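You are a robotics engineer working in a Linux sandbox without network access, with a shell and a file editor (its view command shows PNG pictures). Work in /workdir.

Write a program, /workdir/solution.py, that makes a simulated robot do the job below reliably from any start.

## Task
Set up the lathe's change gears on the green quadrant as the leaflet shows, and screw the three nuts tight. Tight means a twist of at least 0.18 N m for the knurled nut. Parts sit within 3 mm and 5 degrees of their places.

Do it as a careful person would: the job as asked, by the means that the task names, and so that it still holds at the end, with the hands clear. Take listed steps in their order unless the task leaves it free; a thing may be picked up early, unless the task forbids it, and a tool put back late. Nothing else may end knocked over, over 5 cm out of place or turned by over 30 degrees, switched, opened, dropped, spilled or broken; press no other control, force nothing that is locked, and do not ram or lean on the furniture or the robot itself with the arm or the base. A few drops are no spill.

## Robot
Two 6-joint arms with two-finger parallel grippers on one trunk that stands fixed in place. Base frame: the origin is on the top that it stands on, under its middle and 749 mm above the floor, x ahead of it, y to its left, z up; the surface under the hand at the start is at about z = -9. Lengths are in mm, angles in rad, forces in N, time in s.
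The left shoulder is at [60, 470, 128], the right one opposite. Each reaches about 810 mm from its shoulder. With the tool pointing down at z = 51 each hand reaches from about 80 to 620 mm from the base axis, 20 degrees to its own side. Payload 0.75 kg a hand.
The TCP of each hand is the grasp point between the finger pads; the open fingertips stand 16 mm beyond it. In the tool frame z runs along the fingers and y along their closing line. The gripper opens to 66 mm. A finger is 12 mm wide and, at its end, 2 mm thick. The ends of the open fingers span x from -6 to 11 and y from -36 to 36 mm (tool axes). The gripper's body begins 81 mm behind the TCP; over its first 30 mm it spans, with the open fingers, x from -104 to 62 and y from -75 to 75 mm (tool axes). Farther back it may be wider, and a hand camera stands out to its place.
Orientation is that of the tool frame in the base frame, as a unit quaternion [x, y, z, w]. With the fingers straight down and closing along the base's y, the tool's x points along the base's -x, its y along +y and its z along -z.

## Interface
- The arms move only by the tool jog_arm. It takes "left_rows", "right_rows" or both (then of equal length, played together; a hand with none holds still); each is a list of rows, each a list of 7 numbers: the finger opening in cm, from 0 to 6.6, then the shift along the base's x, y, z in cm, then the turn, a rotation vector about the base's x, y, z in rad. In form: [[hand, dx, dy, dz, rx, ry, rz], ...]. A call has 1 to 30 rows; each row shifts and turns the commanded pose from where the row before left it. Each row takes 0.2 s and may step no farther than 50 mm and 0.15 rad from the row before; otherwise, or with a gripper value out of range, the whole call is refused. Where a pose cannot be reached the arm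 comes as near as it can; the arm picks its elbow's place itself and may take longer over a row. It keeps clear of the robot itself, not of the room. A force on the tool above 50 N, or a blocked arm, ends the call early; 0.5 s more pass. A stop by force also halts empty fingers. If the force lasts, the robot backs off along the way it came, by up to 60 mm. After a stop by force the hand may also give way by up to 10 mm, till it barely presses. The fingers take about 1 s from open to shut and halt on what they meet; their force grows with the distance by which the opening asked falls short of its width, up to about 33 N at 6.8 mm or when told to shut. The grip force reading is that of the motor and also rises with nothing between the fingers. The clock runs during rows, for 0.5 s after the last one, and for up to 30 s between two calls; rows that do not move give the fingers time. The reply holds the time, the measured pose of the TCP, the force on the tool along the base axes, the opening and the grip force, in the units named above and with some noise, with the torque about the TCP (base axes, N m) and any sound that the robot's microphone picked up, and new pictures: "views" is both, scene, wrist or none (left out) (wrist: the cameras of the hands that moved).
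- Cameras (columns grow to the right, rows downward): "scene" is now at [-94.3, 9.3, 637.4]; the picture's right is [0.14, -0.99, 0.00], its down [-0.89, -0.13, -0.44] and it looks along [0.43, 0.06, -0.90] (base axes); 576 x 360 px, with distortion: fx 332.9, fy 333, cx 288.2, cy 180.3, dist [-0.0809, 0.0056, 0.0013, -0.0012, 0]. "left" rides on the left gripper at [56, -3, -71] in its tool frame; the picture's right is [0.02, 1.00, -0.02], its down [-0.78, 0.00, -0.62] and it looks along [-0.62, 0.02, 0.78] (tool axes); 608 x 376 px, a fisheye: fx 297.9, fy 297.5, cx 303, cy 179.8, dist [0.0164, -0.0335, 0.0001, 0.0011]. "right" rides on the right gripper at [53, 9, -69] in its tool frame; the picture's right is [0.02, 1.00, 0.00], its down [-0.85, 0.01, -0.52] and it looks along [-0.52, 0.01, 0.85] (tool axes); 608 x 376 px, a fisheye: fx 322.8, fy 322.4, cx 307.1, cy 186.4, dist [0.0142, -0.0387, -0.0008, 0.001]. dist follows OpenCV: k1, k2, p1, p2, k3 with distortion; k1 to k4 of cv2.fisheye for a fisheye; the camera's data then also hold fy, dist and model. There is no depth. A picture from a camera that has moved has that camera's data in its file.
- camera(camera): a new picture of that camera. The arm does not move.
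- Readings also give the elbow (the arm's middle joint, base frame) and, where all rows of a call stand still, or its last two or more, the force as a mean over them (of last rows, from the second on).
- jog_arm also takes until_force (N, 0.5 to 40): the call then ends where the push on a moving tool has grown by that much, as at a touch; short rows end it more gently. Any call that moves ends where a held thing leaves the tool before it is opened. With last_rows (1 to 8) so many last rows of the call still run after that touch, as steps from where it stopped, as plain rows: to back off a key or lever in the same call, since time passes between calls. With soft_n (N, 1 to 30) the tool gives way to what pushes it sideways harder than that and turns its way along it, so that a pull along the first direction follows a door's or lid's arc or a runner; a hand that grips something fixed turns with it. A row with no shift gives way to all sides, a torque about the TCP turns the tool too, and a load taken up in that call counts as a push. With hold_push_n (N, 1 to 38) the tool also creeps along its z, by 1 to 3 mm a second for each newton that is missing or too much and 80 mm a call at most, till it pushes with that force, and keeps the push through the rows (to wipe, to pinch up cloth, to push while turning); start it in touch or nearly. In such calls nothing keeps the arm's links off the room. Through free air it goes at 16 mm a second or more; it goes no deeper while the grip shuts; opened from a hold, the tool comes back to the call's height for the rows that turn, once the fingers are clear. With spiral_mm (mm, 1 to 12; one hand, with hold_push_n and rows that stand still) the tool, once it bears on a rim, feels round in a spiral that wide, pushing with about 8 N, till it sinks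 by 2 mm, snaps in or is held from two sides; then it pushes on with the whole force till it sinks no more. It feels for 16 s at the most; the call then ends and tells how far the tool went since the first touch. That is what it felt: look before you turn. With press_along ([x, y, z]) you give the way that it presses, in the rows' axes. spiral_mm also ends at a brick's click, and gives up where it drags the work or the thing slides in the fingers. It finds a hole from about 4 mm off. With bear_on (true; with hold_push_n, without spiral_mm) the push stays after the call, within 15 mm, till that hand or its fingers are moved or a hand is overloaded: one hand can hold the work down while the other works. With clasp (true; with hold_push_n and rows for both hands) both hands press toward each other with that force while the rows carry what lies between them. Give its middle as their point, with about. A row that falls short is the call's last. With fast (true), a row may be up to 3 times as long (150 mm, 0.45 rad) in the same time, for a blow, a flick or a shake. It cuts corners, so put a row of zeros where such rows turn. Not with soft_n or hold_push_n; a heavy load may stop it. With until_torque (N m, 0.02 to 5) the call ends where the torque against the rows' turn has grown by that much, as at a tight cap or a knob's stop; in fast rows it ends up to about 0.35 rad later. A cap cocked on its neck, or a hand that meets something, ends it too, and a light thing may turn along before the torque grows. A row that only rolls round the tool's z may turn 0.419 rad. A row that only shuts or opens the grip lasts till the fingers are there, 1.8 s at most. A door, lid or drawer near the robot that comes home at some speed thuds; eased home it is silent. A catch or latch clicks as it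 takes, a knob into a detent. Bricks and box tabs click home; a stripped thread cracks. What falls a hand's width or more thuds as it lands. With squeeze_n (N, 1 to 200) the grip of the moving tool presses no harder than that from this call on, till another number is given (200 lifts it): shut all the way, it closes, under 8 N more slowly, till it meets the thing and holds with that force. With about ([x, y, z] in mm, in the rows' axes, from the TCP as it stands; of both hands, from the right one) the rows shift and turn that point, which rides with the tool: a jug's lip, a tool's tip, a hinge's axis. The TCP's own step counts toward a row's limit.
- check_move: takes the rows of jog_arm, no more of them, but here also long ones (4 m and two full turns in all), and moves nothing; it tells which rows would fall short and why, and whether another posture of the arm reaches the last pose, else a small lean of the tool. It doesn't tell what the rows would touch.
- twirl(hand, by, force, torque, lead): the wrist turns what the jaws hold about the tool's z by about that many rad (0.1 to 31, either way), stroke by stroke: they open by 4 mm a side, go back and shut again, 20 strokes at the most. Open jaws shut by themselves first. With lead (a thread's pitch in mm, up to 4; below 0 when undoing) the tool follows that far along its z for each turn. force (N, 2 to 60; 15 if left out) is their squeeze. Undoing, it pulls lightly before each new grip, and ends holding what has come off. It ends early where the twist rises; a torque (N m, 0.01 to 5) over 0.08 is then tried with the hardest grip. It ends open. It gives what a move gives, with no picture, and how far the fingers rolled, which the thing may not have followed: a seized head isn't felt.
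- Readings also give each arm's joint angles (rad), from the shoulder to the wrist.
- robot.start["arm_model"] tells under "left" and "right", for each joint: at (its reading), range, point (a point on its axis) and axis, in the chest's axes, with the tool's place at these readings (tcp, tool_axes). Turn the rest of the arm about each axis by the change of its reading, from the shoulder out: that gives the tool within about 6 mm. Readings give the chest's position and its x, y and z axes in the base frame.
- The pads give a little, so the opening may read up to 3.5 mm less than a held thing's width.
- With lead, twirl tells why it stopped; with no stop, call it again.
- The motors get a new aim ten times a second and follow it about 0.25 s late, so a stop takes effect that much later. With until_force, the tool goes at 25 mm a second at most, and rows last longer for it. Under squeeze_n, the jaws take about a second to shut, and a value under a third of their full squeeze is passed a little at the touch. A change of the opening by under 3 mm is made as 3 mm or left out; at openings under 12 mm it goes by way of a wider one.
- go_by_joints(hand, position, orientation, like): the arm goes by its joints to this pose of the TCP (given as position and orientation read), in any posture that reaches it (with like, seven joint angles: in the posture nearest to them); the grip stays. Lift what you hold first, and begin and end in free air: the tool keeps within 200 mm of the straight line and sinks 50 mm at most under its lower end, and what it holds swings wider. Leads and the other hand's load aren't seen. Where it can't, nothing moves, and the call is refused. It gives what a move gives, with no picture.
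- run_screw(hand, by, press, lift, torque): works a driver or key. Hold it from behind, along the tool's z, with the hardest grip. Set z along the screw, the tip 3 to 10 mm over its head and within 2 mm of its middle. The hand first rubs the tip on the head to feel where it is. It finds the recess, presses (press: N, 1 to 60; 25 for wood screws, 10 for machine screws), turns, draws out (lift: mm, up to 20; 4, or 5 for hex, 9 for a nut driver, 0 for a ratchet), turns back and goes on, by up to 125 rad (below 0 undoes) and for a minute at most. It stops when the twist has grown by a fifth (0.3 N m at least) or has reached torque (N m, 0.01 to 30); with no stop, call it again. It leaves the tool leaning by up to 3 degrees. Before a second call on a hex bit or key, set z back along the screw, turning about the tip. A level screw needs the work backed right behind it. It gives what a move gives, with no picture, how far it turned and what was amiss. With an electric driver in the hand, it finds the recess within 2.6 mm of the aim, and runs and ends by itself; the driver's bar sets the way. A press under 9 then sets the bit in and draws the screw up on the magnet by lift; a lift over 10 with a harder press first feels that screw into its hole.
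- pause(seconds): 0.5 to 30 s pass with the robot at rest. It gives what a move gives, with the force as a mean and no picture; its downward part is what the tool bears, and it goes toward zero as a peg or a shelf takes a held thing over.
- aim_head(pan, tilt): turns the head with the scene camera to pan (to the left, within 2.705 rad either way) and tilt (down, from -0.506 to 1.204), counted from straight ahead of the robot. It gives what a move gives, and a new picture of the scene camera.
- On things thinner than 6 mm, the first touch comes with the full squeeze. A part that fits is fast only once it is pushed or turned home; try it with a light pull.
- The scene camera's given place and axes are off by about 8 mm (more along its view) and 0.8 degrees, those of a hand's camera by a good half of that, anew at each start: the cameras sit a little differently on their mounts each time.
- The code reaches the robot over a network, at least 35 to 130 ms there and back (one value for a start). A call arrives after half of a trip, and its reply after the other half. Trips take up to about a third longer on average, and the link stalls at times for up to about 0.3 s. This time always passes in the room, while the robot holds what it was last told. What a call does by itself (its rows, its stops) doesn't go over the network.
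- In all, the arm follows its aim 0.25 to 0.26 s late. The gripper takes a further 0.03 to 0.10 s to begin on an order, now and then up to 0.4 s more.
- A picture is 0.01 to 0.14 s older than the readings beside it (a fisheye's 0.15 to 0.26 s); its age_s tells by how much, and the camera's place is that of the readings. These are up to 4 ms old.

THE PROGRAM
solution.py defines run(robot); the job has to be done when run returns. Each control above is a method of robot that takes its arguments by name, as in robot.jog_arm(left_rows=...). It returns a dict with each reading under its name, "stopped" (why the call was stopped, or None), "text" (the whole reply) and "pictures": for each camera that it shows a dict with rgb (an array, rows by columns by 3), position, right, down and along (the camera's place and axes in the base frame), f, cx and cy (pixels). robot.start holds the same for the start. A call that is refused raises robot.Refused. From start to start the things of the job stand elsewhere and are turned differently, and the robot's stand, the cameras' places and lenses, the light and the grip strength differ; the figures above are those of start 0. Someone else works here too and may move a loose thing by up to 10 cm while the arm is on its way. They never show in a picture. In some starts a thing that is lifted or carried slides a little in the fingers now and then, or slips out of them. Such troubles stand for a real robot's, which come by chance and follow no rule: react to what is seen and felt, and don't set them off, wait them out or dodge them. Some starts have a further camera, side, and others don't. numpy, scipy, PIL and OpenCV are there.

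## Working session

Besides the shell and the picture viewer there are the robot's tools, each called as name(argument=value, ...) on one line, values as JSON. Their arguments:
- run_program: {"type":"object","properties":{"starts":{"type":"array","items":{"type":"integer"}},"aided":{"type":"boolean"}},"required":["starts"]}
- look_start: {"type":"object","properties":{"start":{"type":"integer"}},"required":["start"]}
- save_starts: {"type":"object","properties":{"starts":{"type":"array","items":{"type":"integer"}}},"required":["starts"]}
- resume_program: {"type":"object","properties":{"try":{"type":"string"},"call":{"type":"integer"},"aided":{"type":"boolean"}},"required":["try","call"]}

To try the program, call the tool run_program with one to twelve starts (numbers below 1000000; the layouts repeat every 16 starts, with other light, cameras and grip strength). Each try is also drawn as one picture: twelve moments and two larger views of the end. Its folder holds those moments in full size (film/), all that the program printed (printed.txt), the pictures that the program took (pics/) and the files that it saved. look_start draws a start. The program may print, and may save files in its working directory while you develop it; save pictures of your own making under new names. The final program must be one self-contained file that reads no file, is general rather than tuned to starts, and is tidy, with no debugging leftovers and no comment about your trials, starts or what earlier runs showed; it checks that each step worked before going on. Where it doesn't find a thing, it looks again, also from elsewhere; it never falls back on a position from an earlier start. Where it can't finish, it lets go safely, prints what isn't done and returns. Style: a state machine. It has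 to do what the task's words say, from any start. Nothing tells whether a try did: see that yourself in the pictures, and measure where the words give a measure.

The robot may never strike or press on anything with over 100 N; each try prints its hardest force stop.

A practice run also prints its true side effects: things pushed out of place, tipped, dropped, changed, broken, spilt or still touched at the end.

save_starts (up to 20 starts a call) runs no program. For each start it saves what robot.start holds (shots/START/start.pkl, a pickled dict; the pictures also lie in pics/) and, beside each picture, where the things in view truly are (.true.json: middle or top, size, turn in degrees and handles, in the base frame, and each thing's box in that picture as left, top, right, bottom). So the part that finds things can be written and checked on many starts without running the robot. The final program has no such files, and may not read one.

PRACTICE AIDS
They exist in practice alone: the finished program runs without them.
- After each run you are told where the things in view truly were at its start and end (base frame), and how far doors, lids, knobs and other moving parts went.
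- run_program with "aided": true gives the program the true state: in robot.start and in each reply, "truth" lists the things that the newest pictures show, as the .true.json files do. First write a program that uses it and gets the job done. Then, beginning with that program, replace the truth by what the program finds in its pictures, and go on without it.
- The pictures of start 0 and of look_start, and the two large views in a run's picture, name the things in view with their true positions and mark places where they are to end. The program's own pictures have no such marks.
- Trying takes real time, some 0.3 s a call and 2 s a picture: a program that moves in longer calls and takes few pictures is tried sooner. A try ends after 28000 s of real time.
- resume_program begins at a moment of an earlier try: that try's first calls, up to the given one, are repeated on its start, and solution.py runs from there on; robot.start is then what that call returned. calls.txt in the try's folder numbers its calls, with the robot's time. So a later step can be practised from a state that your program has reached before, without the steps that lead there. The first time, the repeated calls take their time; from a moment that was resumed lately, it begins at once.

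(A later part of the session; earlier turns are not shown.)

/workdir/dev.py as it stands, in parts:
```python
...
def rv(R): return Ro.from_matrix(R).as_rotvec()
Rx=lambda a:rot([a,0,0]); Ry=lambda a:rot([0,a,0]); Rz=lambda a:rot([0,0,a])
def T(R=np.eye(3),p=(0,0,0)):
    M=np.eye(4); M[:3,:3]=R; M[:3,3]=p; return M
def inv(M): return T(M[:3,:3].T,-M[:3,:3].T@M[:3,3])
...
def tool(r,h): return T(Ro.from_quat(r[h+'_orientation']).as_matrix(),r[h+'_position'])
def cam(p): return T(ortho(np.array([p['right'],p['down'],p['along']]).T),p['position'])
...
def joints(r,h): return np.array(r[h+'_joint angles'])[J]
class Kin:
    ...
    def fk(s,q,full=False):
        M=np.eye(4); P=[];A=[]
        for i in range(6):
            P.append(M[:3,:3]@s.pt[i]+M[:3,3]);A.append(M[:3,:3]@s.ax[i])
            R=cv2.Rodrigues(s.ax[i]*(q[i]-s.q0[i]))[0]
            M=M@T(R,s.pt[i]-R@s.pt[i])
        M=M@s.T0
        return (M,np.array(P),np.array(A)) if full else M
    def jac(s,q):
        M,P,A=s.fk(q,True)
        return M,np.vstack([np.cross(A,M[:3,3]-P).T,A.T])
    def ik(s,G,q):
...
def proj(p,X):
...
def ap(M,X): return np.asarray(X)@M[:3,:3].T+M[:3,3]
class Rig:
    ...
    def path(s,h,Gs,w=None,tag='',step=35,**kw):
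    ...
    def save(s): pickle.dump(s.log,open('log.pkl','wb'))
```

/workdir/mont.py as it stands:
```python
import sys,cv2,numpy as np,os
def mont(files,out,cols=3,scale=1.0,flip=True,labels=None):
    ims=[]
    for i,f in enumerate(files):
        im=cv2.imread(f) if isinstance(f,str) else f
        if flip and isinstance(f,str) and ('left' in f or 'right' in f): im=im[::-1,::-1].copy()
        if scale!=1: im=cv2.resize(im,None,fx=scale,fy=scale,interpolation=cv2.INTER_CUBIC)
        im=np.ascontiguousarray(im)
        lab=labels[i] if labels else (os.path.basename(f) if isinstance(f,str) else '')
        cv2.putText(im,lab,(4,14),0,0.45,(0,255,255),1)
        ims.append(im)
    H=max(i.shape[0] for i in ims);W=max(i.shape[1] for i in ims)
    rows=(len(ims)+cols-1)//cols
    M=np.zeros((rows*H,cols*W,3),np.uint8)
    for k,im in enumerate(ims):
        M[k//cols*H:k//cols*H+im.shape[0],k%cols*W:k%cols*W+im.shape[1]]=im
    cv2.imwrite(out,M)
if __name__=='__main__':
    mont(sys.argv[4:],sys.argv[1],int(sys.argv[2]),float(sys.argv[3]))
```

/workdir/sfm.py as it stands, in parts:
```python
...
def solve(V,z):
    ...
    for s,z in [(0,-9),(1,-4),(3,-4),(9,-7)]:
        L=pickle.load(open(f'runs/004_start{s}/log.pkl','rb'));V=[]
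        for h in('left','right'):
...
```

View /workdir/view/a.png

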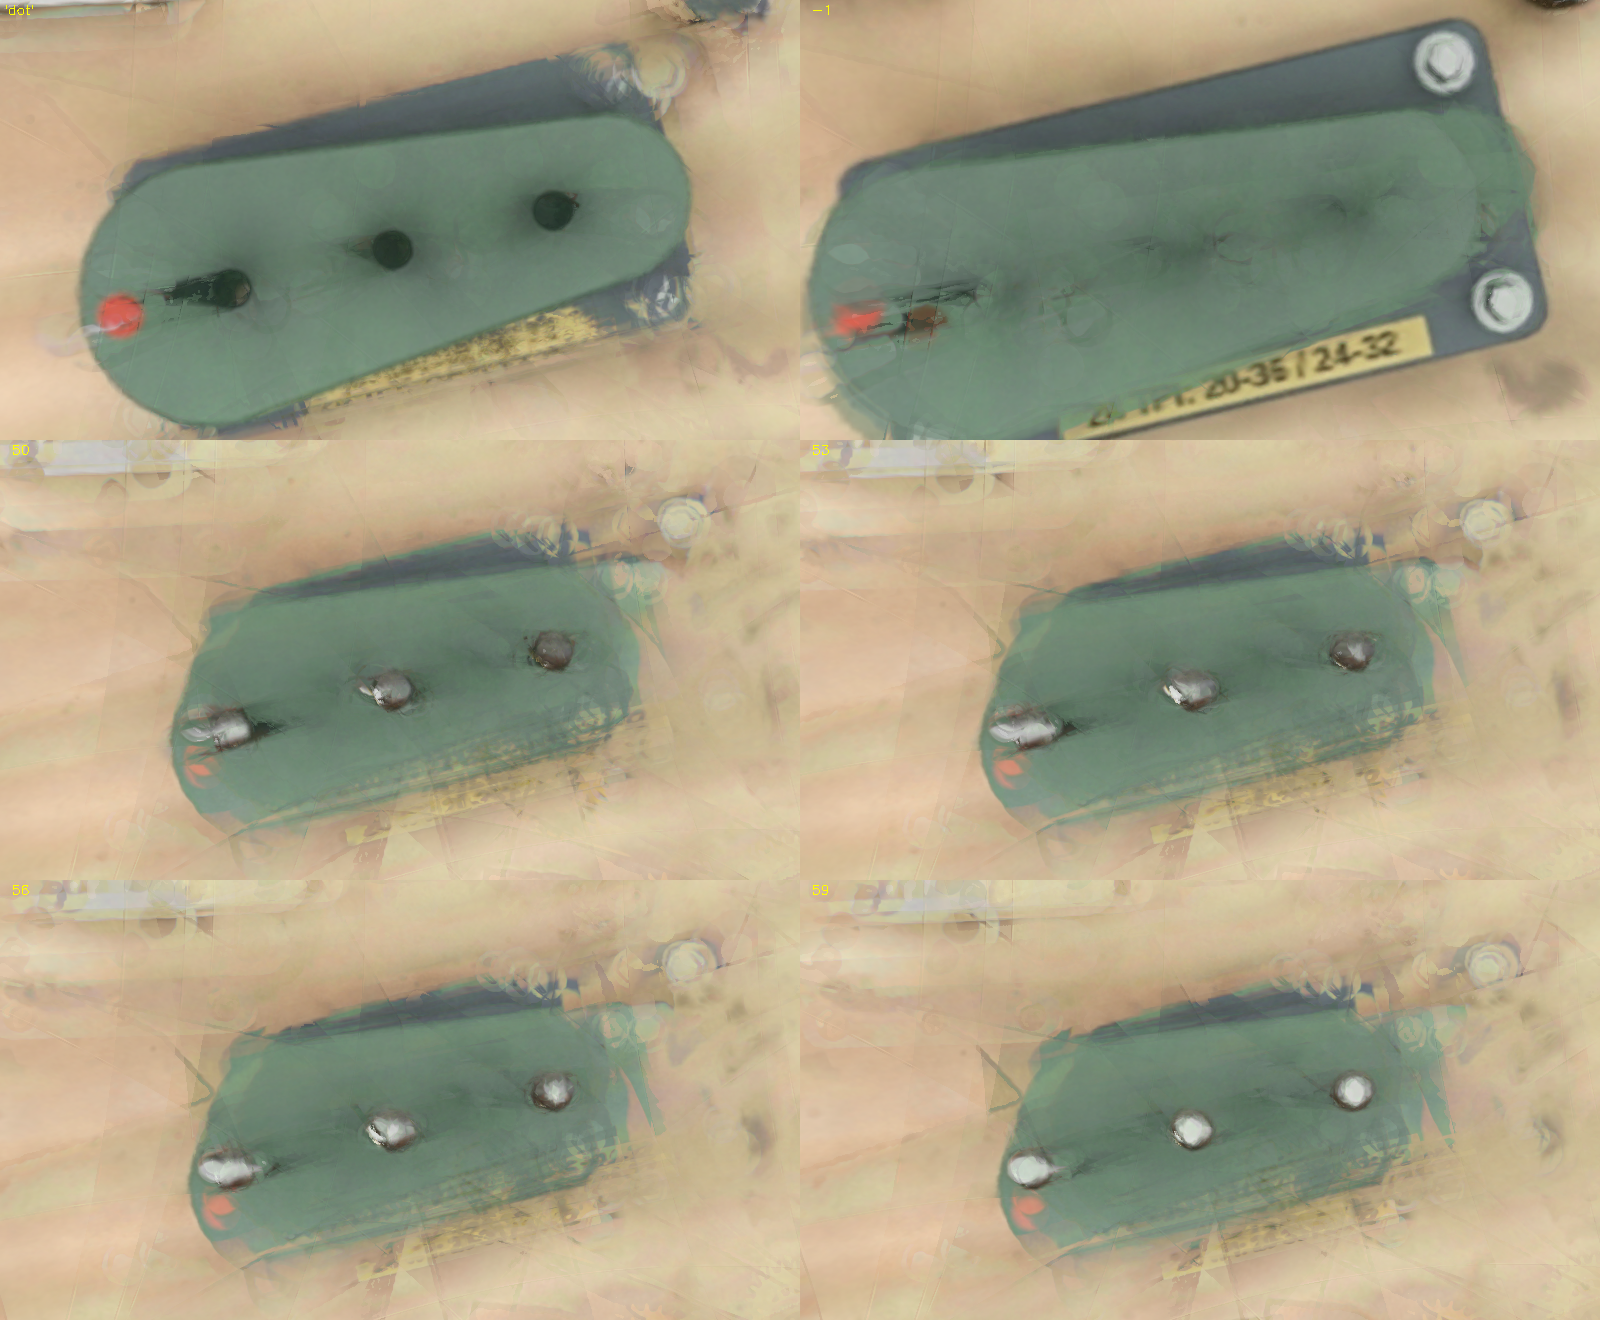

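```bash
cd /workdir; cat > an1.py <<'EOF'
from dev import *
np.set_printoptions(precision=1,suppress=True,linewidth=200)
L=pickle.load(open('runs/004_start0/log.pkl','rb'))
for h in('left','right'):
  K=Kin(L[0],h)
  for r in L:
    if r.get('hand')==h and r['tag'][:4] not in('step',):
        q=joints(r,h); M=tool(r,h); qc,_=K.ik(r['cmd'],q); Jc=K.jac(q)[1]
        tau=Jc.T@np.r_[np.array(r[h+'_mean force'])/1e3,r[h+'_ft_torque']]
        print(r['tag'],M[:3,3]-r['cmd'][:3,3],rv(M[:3,:3]@r['cmd'][:3,:3].T)*1e3,'dq',(q-qc)*1e3,'tau',np.round(tau,2).tolist(),[k for k in r if 'reach' in k])
EOF
python3 an1.py
```

```text
 [0.5 1.2 3.2] [-12.   6.   2.] dq [-17.7   4.4 -14.2  13.8  14.6 -12.9] tau [-0.05, -0.14, -0.91, -0.02, -0.41, 0.05] []
cal [-3.3  3.5 -0.6] [-1.4  2.9 -3.9] dq [ -1.7 -14.1  19.    3.1  -3.4  -8.1] tau [-0.03, 0.25, 0.93, -0.02, 0.42, -0.05] []
cal [-7.   3.1 -3.1] [-2.  13.2  0.6] dq [  2.  -16.   34.4  10.8 -11.   -2.3] tau [0.05, 0.28, 1.05, 0.01, 0.64, -0.0] []
cal [-0.6  5.2 -1.7] [ 8.4 34.6  9.2] dq [-17.5   1.5   1.7  29.1  20.9 -16.5] tau [-0.02, 0.29, 1.16, 0.1, 0.68, 0.02] []
cal [-0.1  4.  -1.4] [12.9 24.8 -4.9] dq [-10.1   0.5   4.6  17.3  14.1 -16.9] tau [-0.04, 0.1, 1.0, -0.02, 0.81, -0.03] []
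cal [-3.3  3.  -1.9] [13.4 27.7  2.4] dq [-2.3  1.   3.5 19.3 17.  -2.2] tau [0.03, 0.6, 1.32, -0.01, 0.94, 0.04] []
cal [  1.1   2.8 -10.5] [16.6  3.6 -2.8] dq [ -3.7  13.4  13.9  -2.6 -10.6  -6.3] tau [0.07, -0.23, -1.35, -0.11, -1.04, -0.05] []
cal [ -2.9   2.2 -14.1] [ 46.4  -4.8 -10.9] dq [ 11.8  23.8   8.2 -21.6  10.4   1.5] tau [0.06, 0.78, 0.63, 0.01, 0.12, -0.05] []
cal [ 0.4  1.9 -2.8] [ 7.9 15.2  5.7] dq [-9.3  6.   3.2 13.7  4.3 -8.6] tau [-0.14, -0.05, -0.98, -0.03, -0.6, 0.06] []
cal [1.  0.1 1.3] [ 2.1 17.7  7.9] dq [-15.7   3.2  -7.8  16.4  13.9 -13.9] tau [0.03, -0.05, -0.81, 0.08, -0.53, 0.05] []
cal [0.3 1.4 1. ] [ 2.8 18.  12.7] dq [-17.5  -2.9  -1.7  18.8  10.9  -7.7] tau [-0.02, -0.1, -0.53, 0.05, -0.35, 0.03] []
cal [-4.6  4.7  1.2] [-7.6 13.3 -5.9] dq [ -8.4 -22.3  20.6  15.1   3.2 -23.2] tau [0.06, 0.2, 0.83, 0.06, 0.45, -0.02] []
cal [-6.2  2.7  0.1] [ -3.7  11.5 -11.3] dq [ -2.6 -17.7  20.2  13.5   3.9 -20.7] tau [-0.12, 0.15, 0.99, -0.03, 0.53, -0.03] []
cal [-5.   2.2  0.4] [-5.7 26.3 -1.2] dq [ -8.1  -6.4   7.3  22.3  17.6 -18.3] tau [0.07, 0.25, 1.04, 0.05, 0.59, 0.03] []
cal [-1.   5.6 -4. ] [-0.1 17.9 -3.5] dq [-10.8  -9.   30.9  15.  -10.6 -17.6] tau [0.13, 0.22, 1.21, -0.02, 0.87, -0.03] []
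cal [ -1.    1.5 -12.5] [27.3 35.3  8.7] dq [-8.2 22.3  8.9 21.   9.2  0.6] tau [0.03, 0.66, 0.25, 0.06, -0.17, 0.05] []
base [-0.4  2.3  3.1] [-0.  22.6  4.9] dq [ -9.7  -4.3  -1.8  21.3  16.  -10. ] tau [-0.08, -0.31, -0.14, -0.01, 0.04, 0.04] []
 [-3.2 -1.1 -3.9] [-10.  20.  -2.] dq [-4.7  0.4 13.8 13.8  4.6 -5.9] tau [-0.14, 0.31, 0.34, -0.1, -0.01, 0.09] []
 [-0.1 -1.1  4.3] [14.  2. -4.] dq [-14.2  -0.1 -14.5  13.9  13.3  -9.4] tau [0.0, -0.23, -0.96, -0.01, -0.47, 0.06] []
cal [-4.5 -5.3  3.5] [5.1 2.9 6.1] dq [ -4.2 -25.   14.6   6.1   8.7 -14.1] tau [-0.03, 0.26, 0.89, -0.01, 0.47, -0.05] []
cal [-3.6 -4.7  2.1] [ 7.3  8.7 -7.3] dq [ -6.6 -19.2  23.5  13.   -3.9  -2.8] tau [-0.07, 0.37, 1.07, -0.04, 0.62, -0.02] []
cal [-1.8 -3.9 -0.3] [ -8.   35.1 -10.2] dq [-13.    4.7  -3.5  24.6  23.5  -6.3] tau [0.03, 0.38, 1.01, 0.02, 0.54, 0.05] []
cal [-1.2 -4.6 -1. ] [-16.   27.4   5.3] dq [-10.5   4.   -2.8  20.9  26.6 -16.2] tau [0.2, 0.52, 1.36, -0.01, 0.89, -0.01] []
cal [-2.3 -3.9 -0.5] [-4.1 32.1  3.3] dq [ -9.4  -4.    7.6  28.4  11.5 -15.5] tau [-0.01, 0.66, 1.37, 0.01, 0.89, -0.02] []
cal [-3.9 -0.9 -7.4] [-12.9   0.7   6.7] dq [ 9.9  6.9 14.  -5.  -6.5  1.6] tau [-0.01, -0.11, -1.33, -0.04, -1.03, -0.04] []
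cal [-0.3 -3.1 -6.4] [-31.8  -4.    2. ] dq [  6.   13.5   1.3 -17.2  15.7   2.9] tau [-0.03, 0.58, 0.74, 0.06, 0.32, -0.06] []
cal [-2.7 -1.1 -0.9] [-2.2 20.4 -5.5] dq [-3.1  1.2  1.2 20.   4.9 -6. ] tau [0.15, -0.02, -1.02, 0.09, -0.63, -0.01] []
cal [-0.5  0.8  5.2] [  5.4  22.6 -13.2] dq [-14.3  -6.6 -12.7  28.1  20.1 -15.9] tau [-0.09, -0.02, -0.69, 0.01, -0.39, 0.07] []
cal [-1.4 -3.7  1.6] [-13.4  29.  -13.1] dq [-18.3  -0.4  -3.5  28.1  22.5 -14.1] tau [-0.1, 0.31, 0.27, -0.02, -0.14, 0.04] []
cal [-3.2 -0.4  7.4] [14.8 11.4 12.3] dq [ -3.2 -25.7  -1.1  20.3  20.6 -26.1] tau [-0.02, -0.17, -0.12, -0.07, 0.06, -0.02] []
cal [-5.8 -0.5  3.8] [13.8  4.  13.2] dq [  0.4 -22.6  13.8  15.3   6.3 -19.4] tau [0.18, 0.19, 0.86, -0.05, 0.47, -0.06] []
cal [-5.2 -4.6  2.2] [12.7 30.5 -8. ] dq [-16.9 -11.2  11.2  29.2  21.2 -21. ] tau [-0.07, 0.21, 0.97, 0.02, 0.53, 0.04] []
cal [-3.4 -4.4  1.7] [ 6.2 22.1  7.2] dq [ -8.5 -16.5  26.   20.9  -0.3 -19.2] tau [0.26, 0.43, 1.13, 0.11, 0.77, -0.03] []
cal [ 0.7  1.2 -7.5] [-22.2  37.8 -10.1] dq [-11.3  31.8 -25.3  25.   27.7  -0.5] tau [0.2, 0.26, -0.51, 0.15, -0.6, 0.04] []
base [ 2.1 -2.3  6.3] [ 4.3 21.2 -7.7] dq [-14.4  -6.6 -11.7  23.3  21.  -10.6] tau [0.03, -0.45, -0.36, 0.0, -0.04, 0.01] []
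 [-1.6  0.6  0.9] [10. 12.  0.] dq [-5.2  2.9 -4.5 13.9 13.3 -2.4] tau [-0.02, 0.47, 0.5, -0.02, -0.08, 0.04] []
```

```bash
cd /workdir; mkdir -p src; cat > src/a_geometry.py <<'EOF'
import cv2
import numpy as np
from scipy.spatial.transform import Rotation

# ---------------------------------------------------------------- geometry

UP = np.array([0.0, 0.0, 1.0])
DOWN = np.diag([-1.0, 1.0, -1.0])


def rot(vector):
    return cv2.Rodrigues(np.asarray(vector, float))[0]


def rotvec(matrix):
    return Rotation.from_matrix(matrix).as_rotvec()


def frame(turn=np.eye(3), place=(0, 0, 0)):
    pose = np.eye(4)
    pose[:3, :3] = turn
    pose[:3, 3] = place
    return pose


def flat_frame(x, y, z, yaw):
    return frame(rot([0, 0, yaw]), [x, y, z])


def axes_frame(axes, place):
    u, _, v = np.linalg.svd(np.array(axes, float).T)
    return frame(u @ v, place)


def inverse(pose):
    return frame(pose[:3, :3].T, -pose[:3, :3].T @ pose[:3, 3])


def carry(pose, points):
    return np.asarray(points) @ pose[:3, :3].T + pose[:3, 3]


def shifted(pose, by):
    return frame(pose[:3, :3], pose[:3, 3] + by)


def at_height(pose, z):
    return shifted(pose, (z - pose[2, 3]) * UP)


def difference(goal, pose):
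    """Shift and turn, in base axes, that take pose to goal."""
    return np.r_[goal[:3, 3] - pose[:3, 3], rotvec(goal[:3, :3] @ pose[:3, :3].T)]


def nudged(pose, by):
    return frame(rot(by[3:]) @ pose[:3, :3], pose[:3, 3] + by[:3])


def facing(yaw, pitch=0.0, roll=0.0):
    """Fingers down, with the hand's camera looking toward yaw."""
    return rot([0, 0, yaw]) @ rot([0, pitch, 0]) @ rot([roll, 0, 0]) @ DOWN


def bearing(vector):
    return float(np.arctan2(vector[1], vector[0]))


def wrapped(angle, period=2 * np.pi):
    return (angle + period / 2) % period - period / 2


def length(vectors):
    return np.linalg.norm(vectors, axis=-1)


def unit(vectors):
    return vectors / np.maximum(length(vectors), 1e-9)[..., None]


def spokes(angles):
    angles = np.asarray(angles, float)
    return np.stack([np.cos(angles), np.sin(angles), np.zeros_like(angles)], -1)


def turn_of(count):
    return np.arange(count) * 2 * np.pi / count


def blurred(image, sigma):
    return cv2.GaussianBlur(image, (0, 0), sigma)


def disc(radius):
    return cv2.getStructuringElement(cv2.MORPH_ELLIPSE, (2 * radius + 1, 2 * radius + 1))


def peak_offset(three):
    """Where a parabola through three samples peaks, counted from the middle one."""
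    before, middle, after = three
    return np.clip(0.5 * (before - after) / np.minimum(before - 2 * middle + after, -1e-9), -1, 1)


class Setback(Exception):
    """A step did not work out; the state machine decides how to go on."""


EOF
cat > src/b_shot.py <<'EOF'
# ---------------------------------------------------------------- pictures

class Shot:
    """A picture with its lens and the pose of its camera."""

    def __init__(self, picture, arm=None):
        self.rgb = np.ascontiguousarray(picture["rgb"])
        self.focal = np.array([picture["f"], picture.get("fy", picture["f"])], float)
        self.centre = np.array([picture["cx"], picture["cy"]], float)
        self.dist = np.r_[picture.get("dist", []), np.zeros(5)][:5]
        self.fisheye = picture.get("model") == "fisheye"
        self.told = axes_frame([picture[k] for k in ("right", "down", "along")], picture["position"])
        self.pose = self.told
        self.arm = arm
        self.log = np.log(self.rgb.astype(np.float32) + 10)
        if arm:
            self.joints, self.width = arm.joints, arm.width
            self.pose = arm.camera_pose(self)

    @property
    def eye(self):
        return self.pose[:3, 3]

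    def project(self, points):
        x, y, z = np.moveaxis(carry(inverse(self.pose), points), -1, 0)
        k = self.dist
        if self.fisheye:
            r = np.maximum(np.hypot(x, y), 1e-9)
            angle = np.arctan2(r, z)
            gain = angle * np.polyval([*k[3::-1], 1], angle ** 2) / r
            a, b, outside = x * gain, y * gain, angle > 1.0
        else:
            x, y = x / np.maximum(z, 1e-3), y / np.maximum(z, 1e-3)
            a, b = self.bent(x, y)
            outside = x * x + y * y > 2.6
        pixels = np.stack([a, b], -1) * self.focal + self.centre
        return np.where(outside[..., None], -1e4, pixels)

    def bent(self, x, y):
        k, r2 = self.dist, x * x + y * y
        gain = 1 + r2 * (k[0] + r2 * (k[1] + r2 * k[4]))
        return (x * gain + 2 * k[2] * x * y + k[3] * (r2 + 2 * x * x),
                y * gain + 2 * k[3] * x * y + k[2] * (r2 + 2 * y * y))

    def shows(self, pixels, margin=2):
        size = np.array(self.rgb.shape[1::-1])
        return ((pixels >= margin) & (pixels <= size - 1 - margin)).all(-1)

    @staticmethod
    def read(image, pixels):
        """The image's values at a grid of pixels."""
        pixels = np.asarray(pixels, np.float32)
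        return cv2.remap(image, pixels, None, cv2.INTER_LINEAR, borderMode=cv2.BORDER_REPLICATE)

    def hues(self, sigma):
        """Red against green, green against blue and brightness, all as logarithms."""
        r, g, b = np.moveaxis(blurred(self.log, sigma), -1, 0)
        return np.dstack([r - g, g - b, (r + g + b) / 3])


class Chart:
    """A level grid in the base frame: columns run along x, rows along y."""

    def __init__(self, low, high, z, step):
        self.low, self.z, self.step = np.array(low, float), z, step
        x, y = np.meshgrid(np.arange(low[0], high[0], step), np.arange(low[1], high[1], step))
        self.points = np.dstack([x, y, np.full(x.shape, z)]).astype(np.float32)

    def place(self, cells):
        xy = self.low + np.asarray(cells) * self.step
        return np.concatenate([xy, np.full(xy.shape[:-1] + (1,), self.z)], -1)

    def draw(self, shot, image):
        """The image seen from straight above, and where the picture covers the grid."""
        pixels = shot.project(self.points)
        return shot.read(image, pixels), shot.shows(pixels)


EOF
cat > solution.py <<'EOF'
import sys; sys.path.insert(0,'/workdir')
from dev import *
def facing(y,p=0,r=0): return Rz(y)@Ry(p)@Rx(r)@DOWN
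def run(robot):
    g=Rig(robot); rs=np.random.RandomState(int(robot.start['left_position'][0]*10))
    for h in g.cmd: g.cmd[h]=T(DOWN,g.cmd[h][:3,3]+[0,0,3])
    def go(h,G,**kw):
        K=g.kin[h]; sh=K.pt[0]; sg=1 if h=='left' else -1
        def sol(G):
            az=np.arctan2(*(G[:2,3]-sh[:2])[::-1]); yaw=np.arctan2(-G[1,0],-G[0,0])
            return K.ik(G,[-sg*az,.2,1.4,0,1.3,sg*((yaw-az+np.pi)%(2*np.pi)-np.pi)])
        q,ok=sol(G)
        if not ok or q[2]<.45: return None
        q0,_=sol(g.cmd[h]); n=int(max(np.abs(q-q0).max()/.09,np.linalg.norm(G[:3,3]-g.cmd[h][:3,3])/30))+2
        Gs=[K.fk(q0+(q-q0)*t) for t in np.linspace(0,1,n+1)[1:]]
        for A in Gs: A[2,3]=max(A[2,3],min(G[2,3],g.cmd[h][2,3]))
        S=Gs[::-3][::-1]; rows=[[6.6,*map(float,(b[:3,3]-a[:3,3])/10),*map(float,rv(b[:3,:3]@a[:3,:3].T))] for a,b in zip([g.cmd[h]]+S,S)]
        t=robot.check_move(**{h+'_rows':rows})['text']
        if 'would fall short' in t: notes.append(f'{h} {np.round(G[:3,3])} {t}'); return None
        return g.path(h,Gs+[G]*2,**kw)
    notes=[]
    park=lambda sg:T(DOWN,[280,470*sg,260])
    go('right',park(-1)); go('left',park(1))
    for pan,tilt in[(0,0.72),(0,1.15)]:
        r=robot.aim_head(pan=pan,tilt=tilt); g.log.append(dict(r,tag='head'))
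    p=r['pictures']['scene']; truth=r['truth']
    gx,gy=np.meshgrid(np.arange(120,420,2.),np.arange(-300,300,2.)); X=np.dstack([gx,gy,gx*0+24])
    u=proj(p,ap(inv(cam(p)),X)).astype(np.float32); o=np.log(cv2.remap(p['rgb'],u,None,1)+10.)
    Q=X.reshape(-1,3)[cv2.GaussianBlur(o[...,0]-o[...,1],(0,0),20).argmin()]+[0,0,10]
    ray=np.array([-np.sin(.38),0,np.cos(.38)])
    def look(h,X,da,d,pitch=0,roll=0,**kw):
        sh=g.kin[h].pt[0]; X=np.array(X,float); az=np.arctan2(X[1]-sh[1],X[0]-sh[0])
        R=facing(az+da,pitch,roll); P=X-R@(ray*d+[53,0,-70])+[0,0,6]
        for k in range(8):
            r=go(h,T(R,P-k*15*np.array([np.cos(az),np.sin(az),0])),**kw)
            if r: return r
    for h,sg in(('left',1),('right',-1)):
        for X,da,d,pi,ro in [((330,260*sg,0),-.5,260,.1,.2),((240,220*sg,0),1.1,250,.3,0),((140,200*sg,0),.1,240,-.15,-.25),((250,170*sg,0),-1.4,230,.3,0),(Q,-1.1,200,0,.25),(Q,-.4,175,0,0),(Q,0,220,-.3,0),(Q,.3,180,.15,-.3),(Q,1.1,185,0,0),((270,130*sg,0),2.2,230,.2,0)]:
            look(h,X,da*sg,d,pi,ro*sg,views='wrist',tag='cal')
        mine=[t for t in truth if t['size'][2]<28 and t['size'][1]<65 and 'carton' not in t['name'] and (t['centre'][1]+.1)*sg>0]
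        mine.sort(key=lambda t:t['centre'][0])
        for t in mine:
            da=-sg*rs.uniform(.2,.9) if t['centre'][0]>330 else rs.uniform(-.3,.9)*sg
            look(h,t['centre'],da,225,views='wrist',tag='far '+t['name']) and g.log[-1].update(thing=t)
            if np.hypot(*(np.array(t['centre'])-Q)[:2]*[1,.7])>115 and t['centre'][0]<420:
                G=g.cmd[h].copy(); H=G.copy(); H[:3,3]=np.array(t['centre'])+G[:3,0]*12+[0,0,60]
                if go(h,H,views='wrist',tag='near '+t['name']): g.log[-1].update(thing=t); go(h,G)
        if rs.rand()<.3:
            G=T(facing(-1.57*sg),[260,0,150]); go(h,G); K=g.kin[h]; q0=K.ik(G,joints(g.r,h))[0]
            A=np.array([12,25,25,25,12,12])*1e-3
            for k in [*range(0,10),*range(10,-10,-1),*range(-10,11)]:
                g.path(h,[K.fk(q0+A*k/10)],tag='sweep')
        go(h,park(sg))
    g.save(); open('notes.txt','w').write('\n'.join(notes))
EOF
```

```text
(no output)
```

run_program(starts=[0,2,4,5,6,7,8,10], aided=true)

```text
start 0: the program ran to its end; ended at 170 s after 114 calls; force stops 0; side effects: none; picture: runs/005_start0/film.png
truly, at the start (base frame, mm): steel change gear middle [325.0, -265.0, -4.0], turned -83.0 degrees; iron change gear middle [143.0, 320.0, -4.0], turned -15.0 degrees; brass change gear middle [153.0, -89.0, -4.0], turned -74.0 degrees; fibre change gear middle [374.0, 235.0, -4.0], turned 95.0 degrees; gear bush middle [128.0, -15.0, 3.0], turned -51.0 degrees; gear bush middle [19.0, 196.0, 3.0], turned -174.0 degrees; gear bush middle [125.0, 98.0, 3.0], turned -96.0 degrees; spacer collar middle [409.0, 75.0, -4.0], turned -26.0 degrees; spacer collar middle [351.0, 17.0, -4.0], turned -72.0 degrees; tie bar middle [305.0,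 134.0, -5.0], turned 94.0 degrees; knurled nut middle [358.0, -30.0, -2.0], turned 124.0 degrees; knurled nut middle [442.0, -158.0, -2.0], turned -57.0 degrees; knurled nut middle [308.0, -74.0, -2.0], turned 43.0 degrees; nylon change gear middle [229.0, 272.0, -4.0], turned -26.0 degrees; leaflet middle [580.0, 56.0, 131.0], turned -81.0 degrees
truly, at the end (base frame, mm): steel change gear middle [325.0, -265.0, -4.0], turned -83.0 degrees; iron change gear middle [143.0, 320.0, -4.0], turned -15.0 degrees; brass change gear middle [153.0, -89.0, -4.0], turned -74.0 degrees; fibre change gear middle [374.0, 235.0, -4.0], turned 95.0 degrees; gear bush middle [128.0, -15.0, 3.0], turned -51.0 degrees; gear bush middle [19.0, 196.0, 3.0], turned -174.0 degrees; gear bush middle [125.0, 98.0, 3.0], turned -96.0 degrees; spacer collar middle [409.0, 75.0, -4.0], turned -26.0 degrees; spacer collar middle [351.0, 17.0, -4.0], turned -72.0 degrees; tie bar middle [305.0, 134.0, -5.0], turned 94.0 degrees; knurled nut middle [358.0, -30.0, -2.0], turned 124.0 degrees; knurled nut middle [442.0, -158.0, -2.0], turned -57.0 degrees; knurled nut middle [308.0, -74.0, -2.0], turned 43.0 degrees; nylon change gear middle [229.0, 272.0, -4.0], turned -26.0 degrees; tool box middle [444.0, 706.0, 17.0], turned -99.0 degrees

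start 2: the program ran to its end; ended at 204 s after 170 calls; force stops 0; side effects: none; picture: runs/005_start2/film.png
truly, at the start (base frame, mm): 
truly, at the end (base frame, mm): steel change gear middle [183.0, -354.0, -1.0], turned 17.0 degrees; iron change gear middle [425.0, -135.0, -1.0], turned -25.0 degrees; brass change gear middle [272.0, 75.0, -1.0], turned 128.0 degrees; fibre change gear middle [351.0, 58.0, -1.0], turned -50.0 degrees; gear bush middle [413.0, 47.0, 7.0], turned -84.0 degrees; gear bush middle [170.0, 253.0, 7.0], turned -18.0 degrees; gear bush middle [140.0, -138.0, 7.0], turned 104.0 degrees; spacer collar middle [305.0, 164.0, -1.0], turned 20.0 degrees; spacer collar middle [212.0, 163.0, -1.0], turned 17.0 degrees; tie bar middle [83.0, -63.0, -2.0], turned -96.0 degrees; knurled nut middle [153.0, -55.0, 1.0], turned 27.0 degrees; knurled nut middle [254.0, -330.0, 1.0], turned 46.0 degrees; knurled nut middle [60.0, -216.0, 1.0], turned -35.0 degrees; small carton middle [548.0, -684.0, 11.0], turned -119.0 degrees

start 4: the program ran to its end; ended at 227 s after 179 calls; force stops 0; side effects: none; picture: runs/005_start4/film.png
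truly, at the start (base frame, mm): steel change gear middle [51.0, -264.0, 4.0], turned 158.0 degrees; iron change gear middle [76.0, 255.0, 4.0], turned 16.0 degrees; brass change gear middle [292.0, -16.0, 4.0], turned 148.0 degrees; fibre change gear middle [321.0, -157.0, 4.0], turned -149.0 degrees; gear bush middle [237.0, 165.0, 11.0], turned -133.0 degrees; gear bush middle [180.0, 264.0, 11.0], turned -85.0 degrees; gear bush middle [315.0, 95.0, 11.0], turned -68.0 degrees; spacer collar middle [232.0, -288.0, 4.0], turned -130.0 degrees; spacer collar middle [80.0, -95.0, 4.0], turned 160.0 degrees; tie bar middle [77.0, 68.0, 3.0], turned -89.0 degrees; knurled nut middle [316.0, 24.0, 6.0], turned 24.0 degrees; knurled nut middle [176.0, -174.0, 6.0], turned -128.0 degrees; knurled nut middle [163.0, 325.0, 6.0], turned 81.0 degrees; leaflet middle [529.0, -113.0, 134.0], turned -89.0 degrees; nylon change gear middle [347.0, 274.0, 4.0], turned -138.0 degrees
truly, at the end (base frame, mm): steel change gear middle [51.0, -264.0, 4.0], turned 158.0 degrees; iron change gear middle [76.0, 255.0, 4.0], turned 16.0 degrees; brass change gear middle [292.0, -16.0, 4.0], turned 148.0 degrees; fibre change gear middle [321.0, -157.0, 4.0], turned -149.0 degrees; gear bush middle [237.0, 165.0, 11.0], turned -133.0 degrees; gear bush middle [180.0, 264.0, 11.0], turned -85.0 degrees; gear bush middle [315.0, 95.0, 11.0], turned -68.0 degrees; spacer collar middle [232.0, -288.0, 4.0], turned -130.0 degrees; spacer collar middle [80.0, -95.0, 4.0], turned 160.0 degrees; tie bar middle [77.0, 68.0, 3.0], turned -89.0 degrees; knurled nut middle [316.0, 24.0, 6.0], turned 24.0 degrees; knurled nut middle [176.0, -174.0, 6.0], turned -128.0 degrees; knurled nut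 middle [163.0, 325.0, 6.0], turned 81.0 degrees; nylon change gear middle [347.0, 274.0, 4.0], turned -138.0 degrees; tool box middle [534.0, 502.0, 22.0], turned -152.0 degrees; small carton middle [581.0, -639.0, 24.0], turned -102.0 degrees

start 5: the program ran to its end; ended at 170 s after 118 calls; force stops 0; side effects: none; picture: runs/005_start5/film.png
truly, at the start (base frame, mm): steel change gear middle [73.0, 93.0, 4.0], turned 178.0 degrees; iron change gear middle [407.0, 4.0, 4.0], turned -19.0 degrees; brass change gear middle [326.0, -7.0, 4.0], turned 77.0 degrees; fibre change gear middle [334.0, -200.0, 4.0], turned 176.0 degrees; gear bush middle [114.0, 216.0, 11.0], turned -130.0 degrees; gear bush middle [231.0, 200.0, 11.0], turned 27.0 degrees; gear bush middle [262.0, 350.0, 11.0], turned -23.0 degrees; spacer collar middle [301.0, 208.0, 4.0], turned -38.0 degrees; spacer collar middle [379.0, 265.0, 4.0], turned 61.0 degrees; tie bar middle [171.0, 63.0, 3.0], turned 133.0 degrees; knurled nut middle [232.0, -76.0, 6.0], turned 89.0 degrees; knurled nut middle [176.0, -171.0, 6.0], turned -166.0 degrees; knurled nut middle [100.0, -93.0, 6.0], turned -75.0 degrees; nylon change gear middle [459.0, 313.0, 5.0], turned -89.0 degrees; leaflet middle [608.0, 90.0, 133.0], turned -89.0 degrees
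truly, at the end (base frame, mm): steel change gear middle [73.0, 93.0, 4.0], turned 178.0 degrees; iron change gear middle [407.0, 4.0, 4.0], turned -19.0 degrees; brass change gear middle [326.0, -7.0, 4.0], turned 77.0 degrees; fibre change gear middle [334.0, -200.0, 4.0], turned 176.0 degrees; gear bush middle [114.0, 216.0, 11.0], turned -130.0 degrees; gear bush middle [231.0, 200.0, 11.0], turned 27.0 degrees; gear bush middle [262.0, 350.0, 11.0], turned -23.0 degrees; spacer collar middle [301.0, 208.0, 4.0], turned -38.0 degrees; spacer collar middle [379.0, 265.0, 4.0], turned 61.0 degrees; tie bar middle [171.0, 63.0, 3.0], turned 133.0 degrees; knurled nut middle [232.0, -76.0, 6.0], turned 89.0 degrees; knurled nut middle [176.0, -171.0, 6.0], turned -166.0 degrees; knurled nut middle [100.0, -93.0, 6.0], turned -75.0 degrees; nylon change gear middle [459.0, 313.0, 5.0], turned -89.0 degrees; small carton middle [645.0, -499.0, 17.0], turned -93.0 degrees

start 6: the program ran to its end; ended at 138 s after 104 calls; force stops 0; side effects: none; picture: runs/005_start6/film.png
truly, at the start (base frame, mm): 
truly, at the end (base frame, mm):

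start 7: the program ran to its end; ended at 174 s after 114 calls; force stops 0; side effects: none; picture: runs/005_start7/film.png
truly, at the start (base frame, mm): steel change gear middle [103.0, -94.0, 1.0], turned -20.0 degrees; iron change gear middle [300.0, -86.0, 1.0], turned -46.0 degrees; brass change gear middle [29.0, -165.0, 1.0], turned -105.0 degrees; fibre change gear middle [375.0, 173.0, 1.0], turned -167.0 degrees; gear bush middle [119.0, 202.0, 8.0], turned -62.0 degrees; gear bush middle [242.0, 234.0, 8.0], turned -82.0 degrees; gear bush middle [175.0, -16.0, 8.0], turned 139.0 degrees; spacer collar middle [179.0, 51.0, 1.0], turned -176.0 degrees; spacer collar middle [445.0, 68.0, 1.0], turned 161.0 degrees; tie bar middle [279.0, 184.0, 0.0], turned -177.0 degrees; knurled nut middle [467.0, -97.0, 3.0], turned 26.0 degrees; knurled nut middle [401.0, 88.0, 3.0], turned 97.0 degrees; knurled nut middle [208.0, -390.0, 3.0], turned 174.0 degrees; nylon change gear middle [300.0, 297.0, 1.0], turned -128.0 degrees; leaflet middle [601.0, 221.0, 133.0], turned -87.0 degrees
truly, at the end (base frame, mm): steel change gear middle [103.0, -94.0, 1.0], turned -20.0 degrees; iron change gear middle [300.0, -86.0, 1.0], turned -46.0 degrees; brass change gear middle [29.0, -165.0, 1.0], turned -105.0 degrees; fibre change gear middle [375.0, 173.0, 1.0], turned -167.0 degrees; gear bush middle [119.0, 202.0, 8.0], turned -62.0 degrees; gear bush middle [242.0, 234.0, 8.0], turned -82.0 degrees; gear bush middle [175.0, -16.0, 8.0], turned 139.0 degrees; spacer collar middle [179.0, 51.0, 1.0], turned -176.0 degrees; spacer collar middle [445.0, 68.0, 1.0], turned 161.0 degrees; tie bar middle [279.0, 184.0, 0.0], turned -177.0 degrees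; knurled nut middle [467.0, -97.0, 3.0], turned 26.0 degrees; knurled nut middle [401.0, 88.0, 3.0], turned 97.0 degrees; knurled nut middle [208.0, -390.0, 3.0], turned 174.0 degrees; nylon change gear middle [300.0, 297.0, 1.0], turned -128.0 degrees; leaflet middle [601.0, 221.0, 133.0], turned -87.0 degrees

start 8: the program ran to its end; ended at 142 s after 104 calls; force stops 0; side effects: none; picture: runs/005_start8/film.png
truly, at the start (base frame, mm): steel change gear middle [381.0, 112.0, 1.0], turned -15.0 degrees; iron change gear middle [440.0, -119.0, 1.0], turned -144.0 degrees; brass change gear middle [417.0, -204.0, 1.0], turned 33.0 degrees; fibre change gear middle [348.0, -359.0, 1.0], turned 76.0 degrees; gear bush middle [132.0, 242.0, 8.0], turned 104.0 degrees; gear bush middle [88.0, 328.0, 8.0], turned 36.0 degrees; gear bush middle [292.0, 321.0, 8.0], turned 139.0 degrees; spacer collar middle [347.0, -121.0, 1.0], turned -10.0 degrees; spacer collar middle [127.0, -118.0, 1.0], turned 1.0 degrees; tie bar middle [25.0, -130.0, 0.0], turned -20.0 degrees; knurled nut middle [136.0, 76.0, 3.0], turned 22.0 degrees; knurled nut middle [292.0, -215.0, 3.0], turned -1.0 degrees; knurled nut middle [273.0, -258.0, 3.0], turned 20.0 degrees; leaflet middle [591.0, 43.0, 119.0], turned -86.0 degrees; nylon change gear middle [414.0, 249.0, 1.0], turned -68.0 degrees
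truly, at the end (base frame, mm):

start 10: the program ran to its end; ended at 258 s after 225 calls; force stops 0; side effects: none; picture: runs/005_start10/film.png
truly, at the start (base frame, mm): steel change gear middle [375.0, 128.0, 2.0], turned 120.0 degrees; iron change gear middle [161.0, -52.0, 2.0], turned -66.0 degrees; brass change gear middle [209.0, 91.0, 2.0], turned 45.0 degrees; fibre change gear middle [268.0, -183.0, 2.0], turned -131.0 degrees; gear bush middle [347.0, -17.0, 9.0], turned -130.0 degrees; gear bush middle [305.0, 219.0, 9.0], turned 71.0 degrees; gear bush middle [56.0, 224.0, 9.0], turned 60.0 degrees; spacer collar middle [80.0, -106.0, 2.0], turned 172.0 degrees; spacer collar middle [332.0, -312.0, 2.0], turned -38.0 degrees; tie bar middle [462.0, -208.0, 1.0], turned 13.0 degrees; knurled nut middle [84.0, 124.0, 4.0], turned -37.0 degrees; knurled nut middle [332.0, 136.0, 4.0], turned -130.0 degrees; knurled nut middle [392.0, -9.0, 4.0], turned -52.0 degrees; nylon change gear middle [347.0, 284.0, 2.0], turned -87.0 degrees; leaflet middle [625.0, 78.0, 125.0], turned -75.0 degrees
truly, at the end (base frame, mm): steel change gear middle [375.0, 128.0, 2.0], turned 120.0 degrees; iron change gear middle [161.0, -52.0, 2.0], turned -66.0 degrees; brass change gear middle [209.0, 91.0, 2.0], turned 45.0 degrees; fibre change gear middle [268.0, -183.0, 2.0], turned -131.0 degrees; gear bush middle [347.0, -17.0, 9.0], turned -130.0 degrees; gear bush middle [305.0, 219.0, 9.0], turned 71.0 degrees; gear bush middle [56.0, 224.0, 9.0], turned 60.0 degrees; spacer collar middle [80.0, -106.0, 2.0], turned 172.0 degrees; spacer collar middle [332.0, -312.0, 2.0], turned -38.0 degrees; tie bar middle [462.0, -208.0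, 1.0], turned 13.0 degrees; knurled nut middle [84.0, 124.0, 4.0], turned -37.0 degrees; knurled nut middle [332.0, 136.0, 4.0], turned -130.0 degrees; knurled nut middle [392.0, -9.0, 4.0], turned -52.0 degrees; nylon change gear middle [347.0, 284.0, 2.0], turned -87.0 degrees; tool box middle [573.0, 594.0, 22.0], turned -75.0 degrees
```

```bash
cd /workdir; cp solution.py probe_survey.py; cat runs/005_*/notes.txt | cut -c1-170 | head -20; cat > an1.py <<'EOF'
from dev import *
from mont import mont
import glob
np.set_printoptions(precision=1,suppress=True,linewidth=200)
ims=[];plots=[]
for f in sorted(glob.glob('runs/005_*/log.pkl'))+[f'runs/004_start{s}/log.pkl' for s in(1,3,9)]:
  L=pickle.load(open(f,'rb'))
  p=[r for r in L if r.get('tag')=='head' and r['head pan, tilt'][1]<.8][0]['pictures']['scene']
  im=p['rgb'][...,::-1]; g=cv2.blur(im.min(-1)[90:260].astype(np.float32),(130,90)); y,x=np.unravel_index(g[40:130,100:476].argmax(),(90,376)); y+=130;x+=100
  ims.append(cv2.resize(im[y-90:y+90,max(x-125,0):x+125],(600,432),interpolation=cv2.INTER_CUBIC))
  for h in('left','right'):
    K=Kin(L[0],h); S=[r for r in L if r.get('hand')==h and r['tag']=='sweep']
    if not S: continue
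    Q=[];C=[]
    for r in S:
        q=joints(r,h); M,Jc=K.jac(q); G=tool(r,h); e=np.r_[G[:3,3]-M[:3,3],rv(G[:3,:3]@M[:3,:3].T)]
        W=1/np.r_[.06,.06,.06,7e-4,7e-4,7e-4]; A=Jc*W[:,None]
        Q.append(q+np.linalg.solve(A.T@A+np.eye(6)/1e-6,A.T@(e*W))); C.append(K.ik(r['cmd'],q)[0])
    Q=(np.array(Q)-C[0])*1e3;C=(np.array(C)-C[0])*1e3
    for j in range(6):
        im=np.full((280,280,3),255,np.uint8); k=130/np.abs(C[:,j]).max()
        for t in range(-25,26,5): cv2.line(im,(int(140+t*k),0),(int(140+t*k),280),(220,220,220));cv2.line(im,(0,int(140+t*k)),(280,int(140+t*k)),(220,220,220))
        P=np.c_[140+C[:,j]*k,140-(Q[:,j]-Q[:,j].mean())*k].astype(np.int32)
        cv2.polylines(im,[P],False,(0,0,200)); [cv2.circle(im,tuple(map(int,a)),2,(0,0,0),-1) for a in P]
        cv2.putText(im,f'{f[9:16]} {h} j{j+1} {Q[10:,j].mean():.0f}',(3,15),0,.45,(0,0,0)); plots.append(im)
mont(ims,'view/a.png',3); mont(plots,'view/b.png',6)
EOF
python3 an1.py
```

```text
(no output)
```

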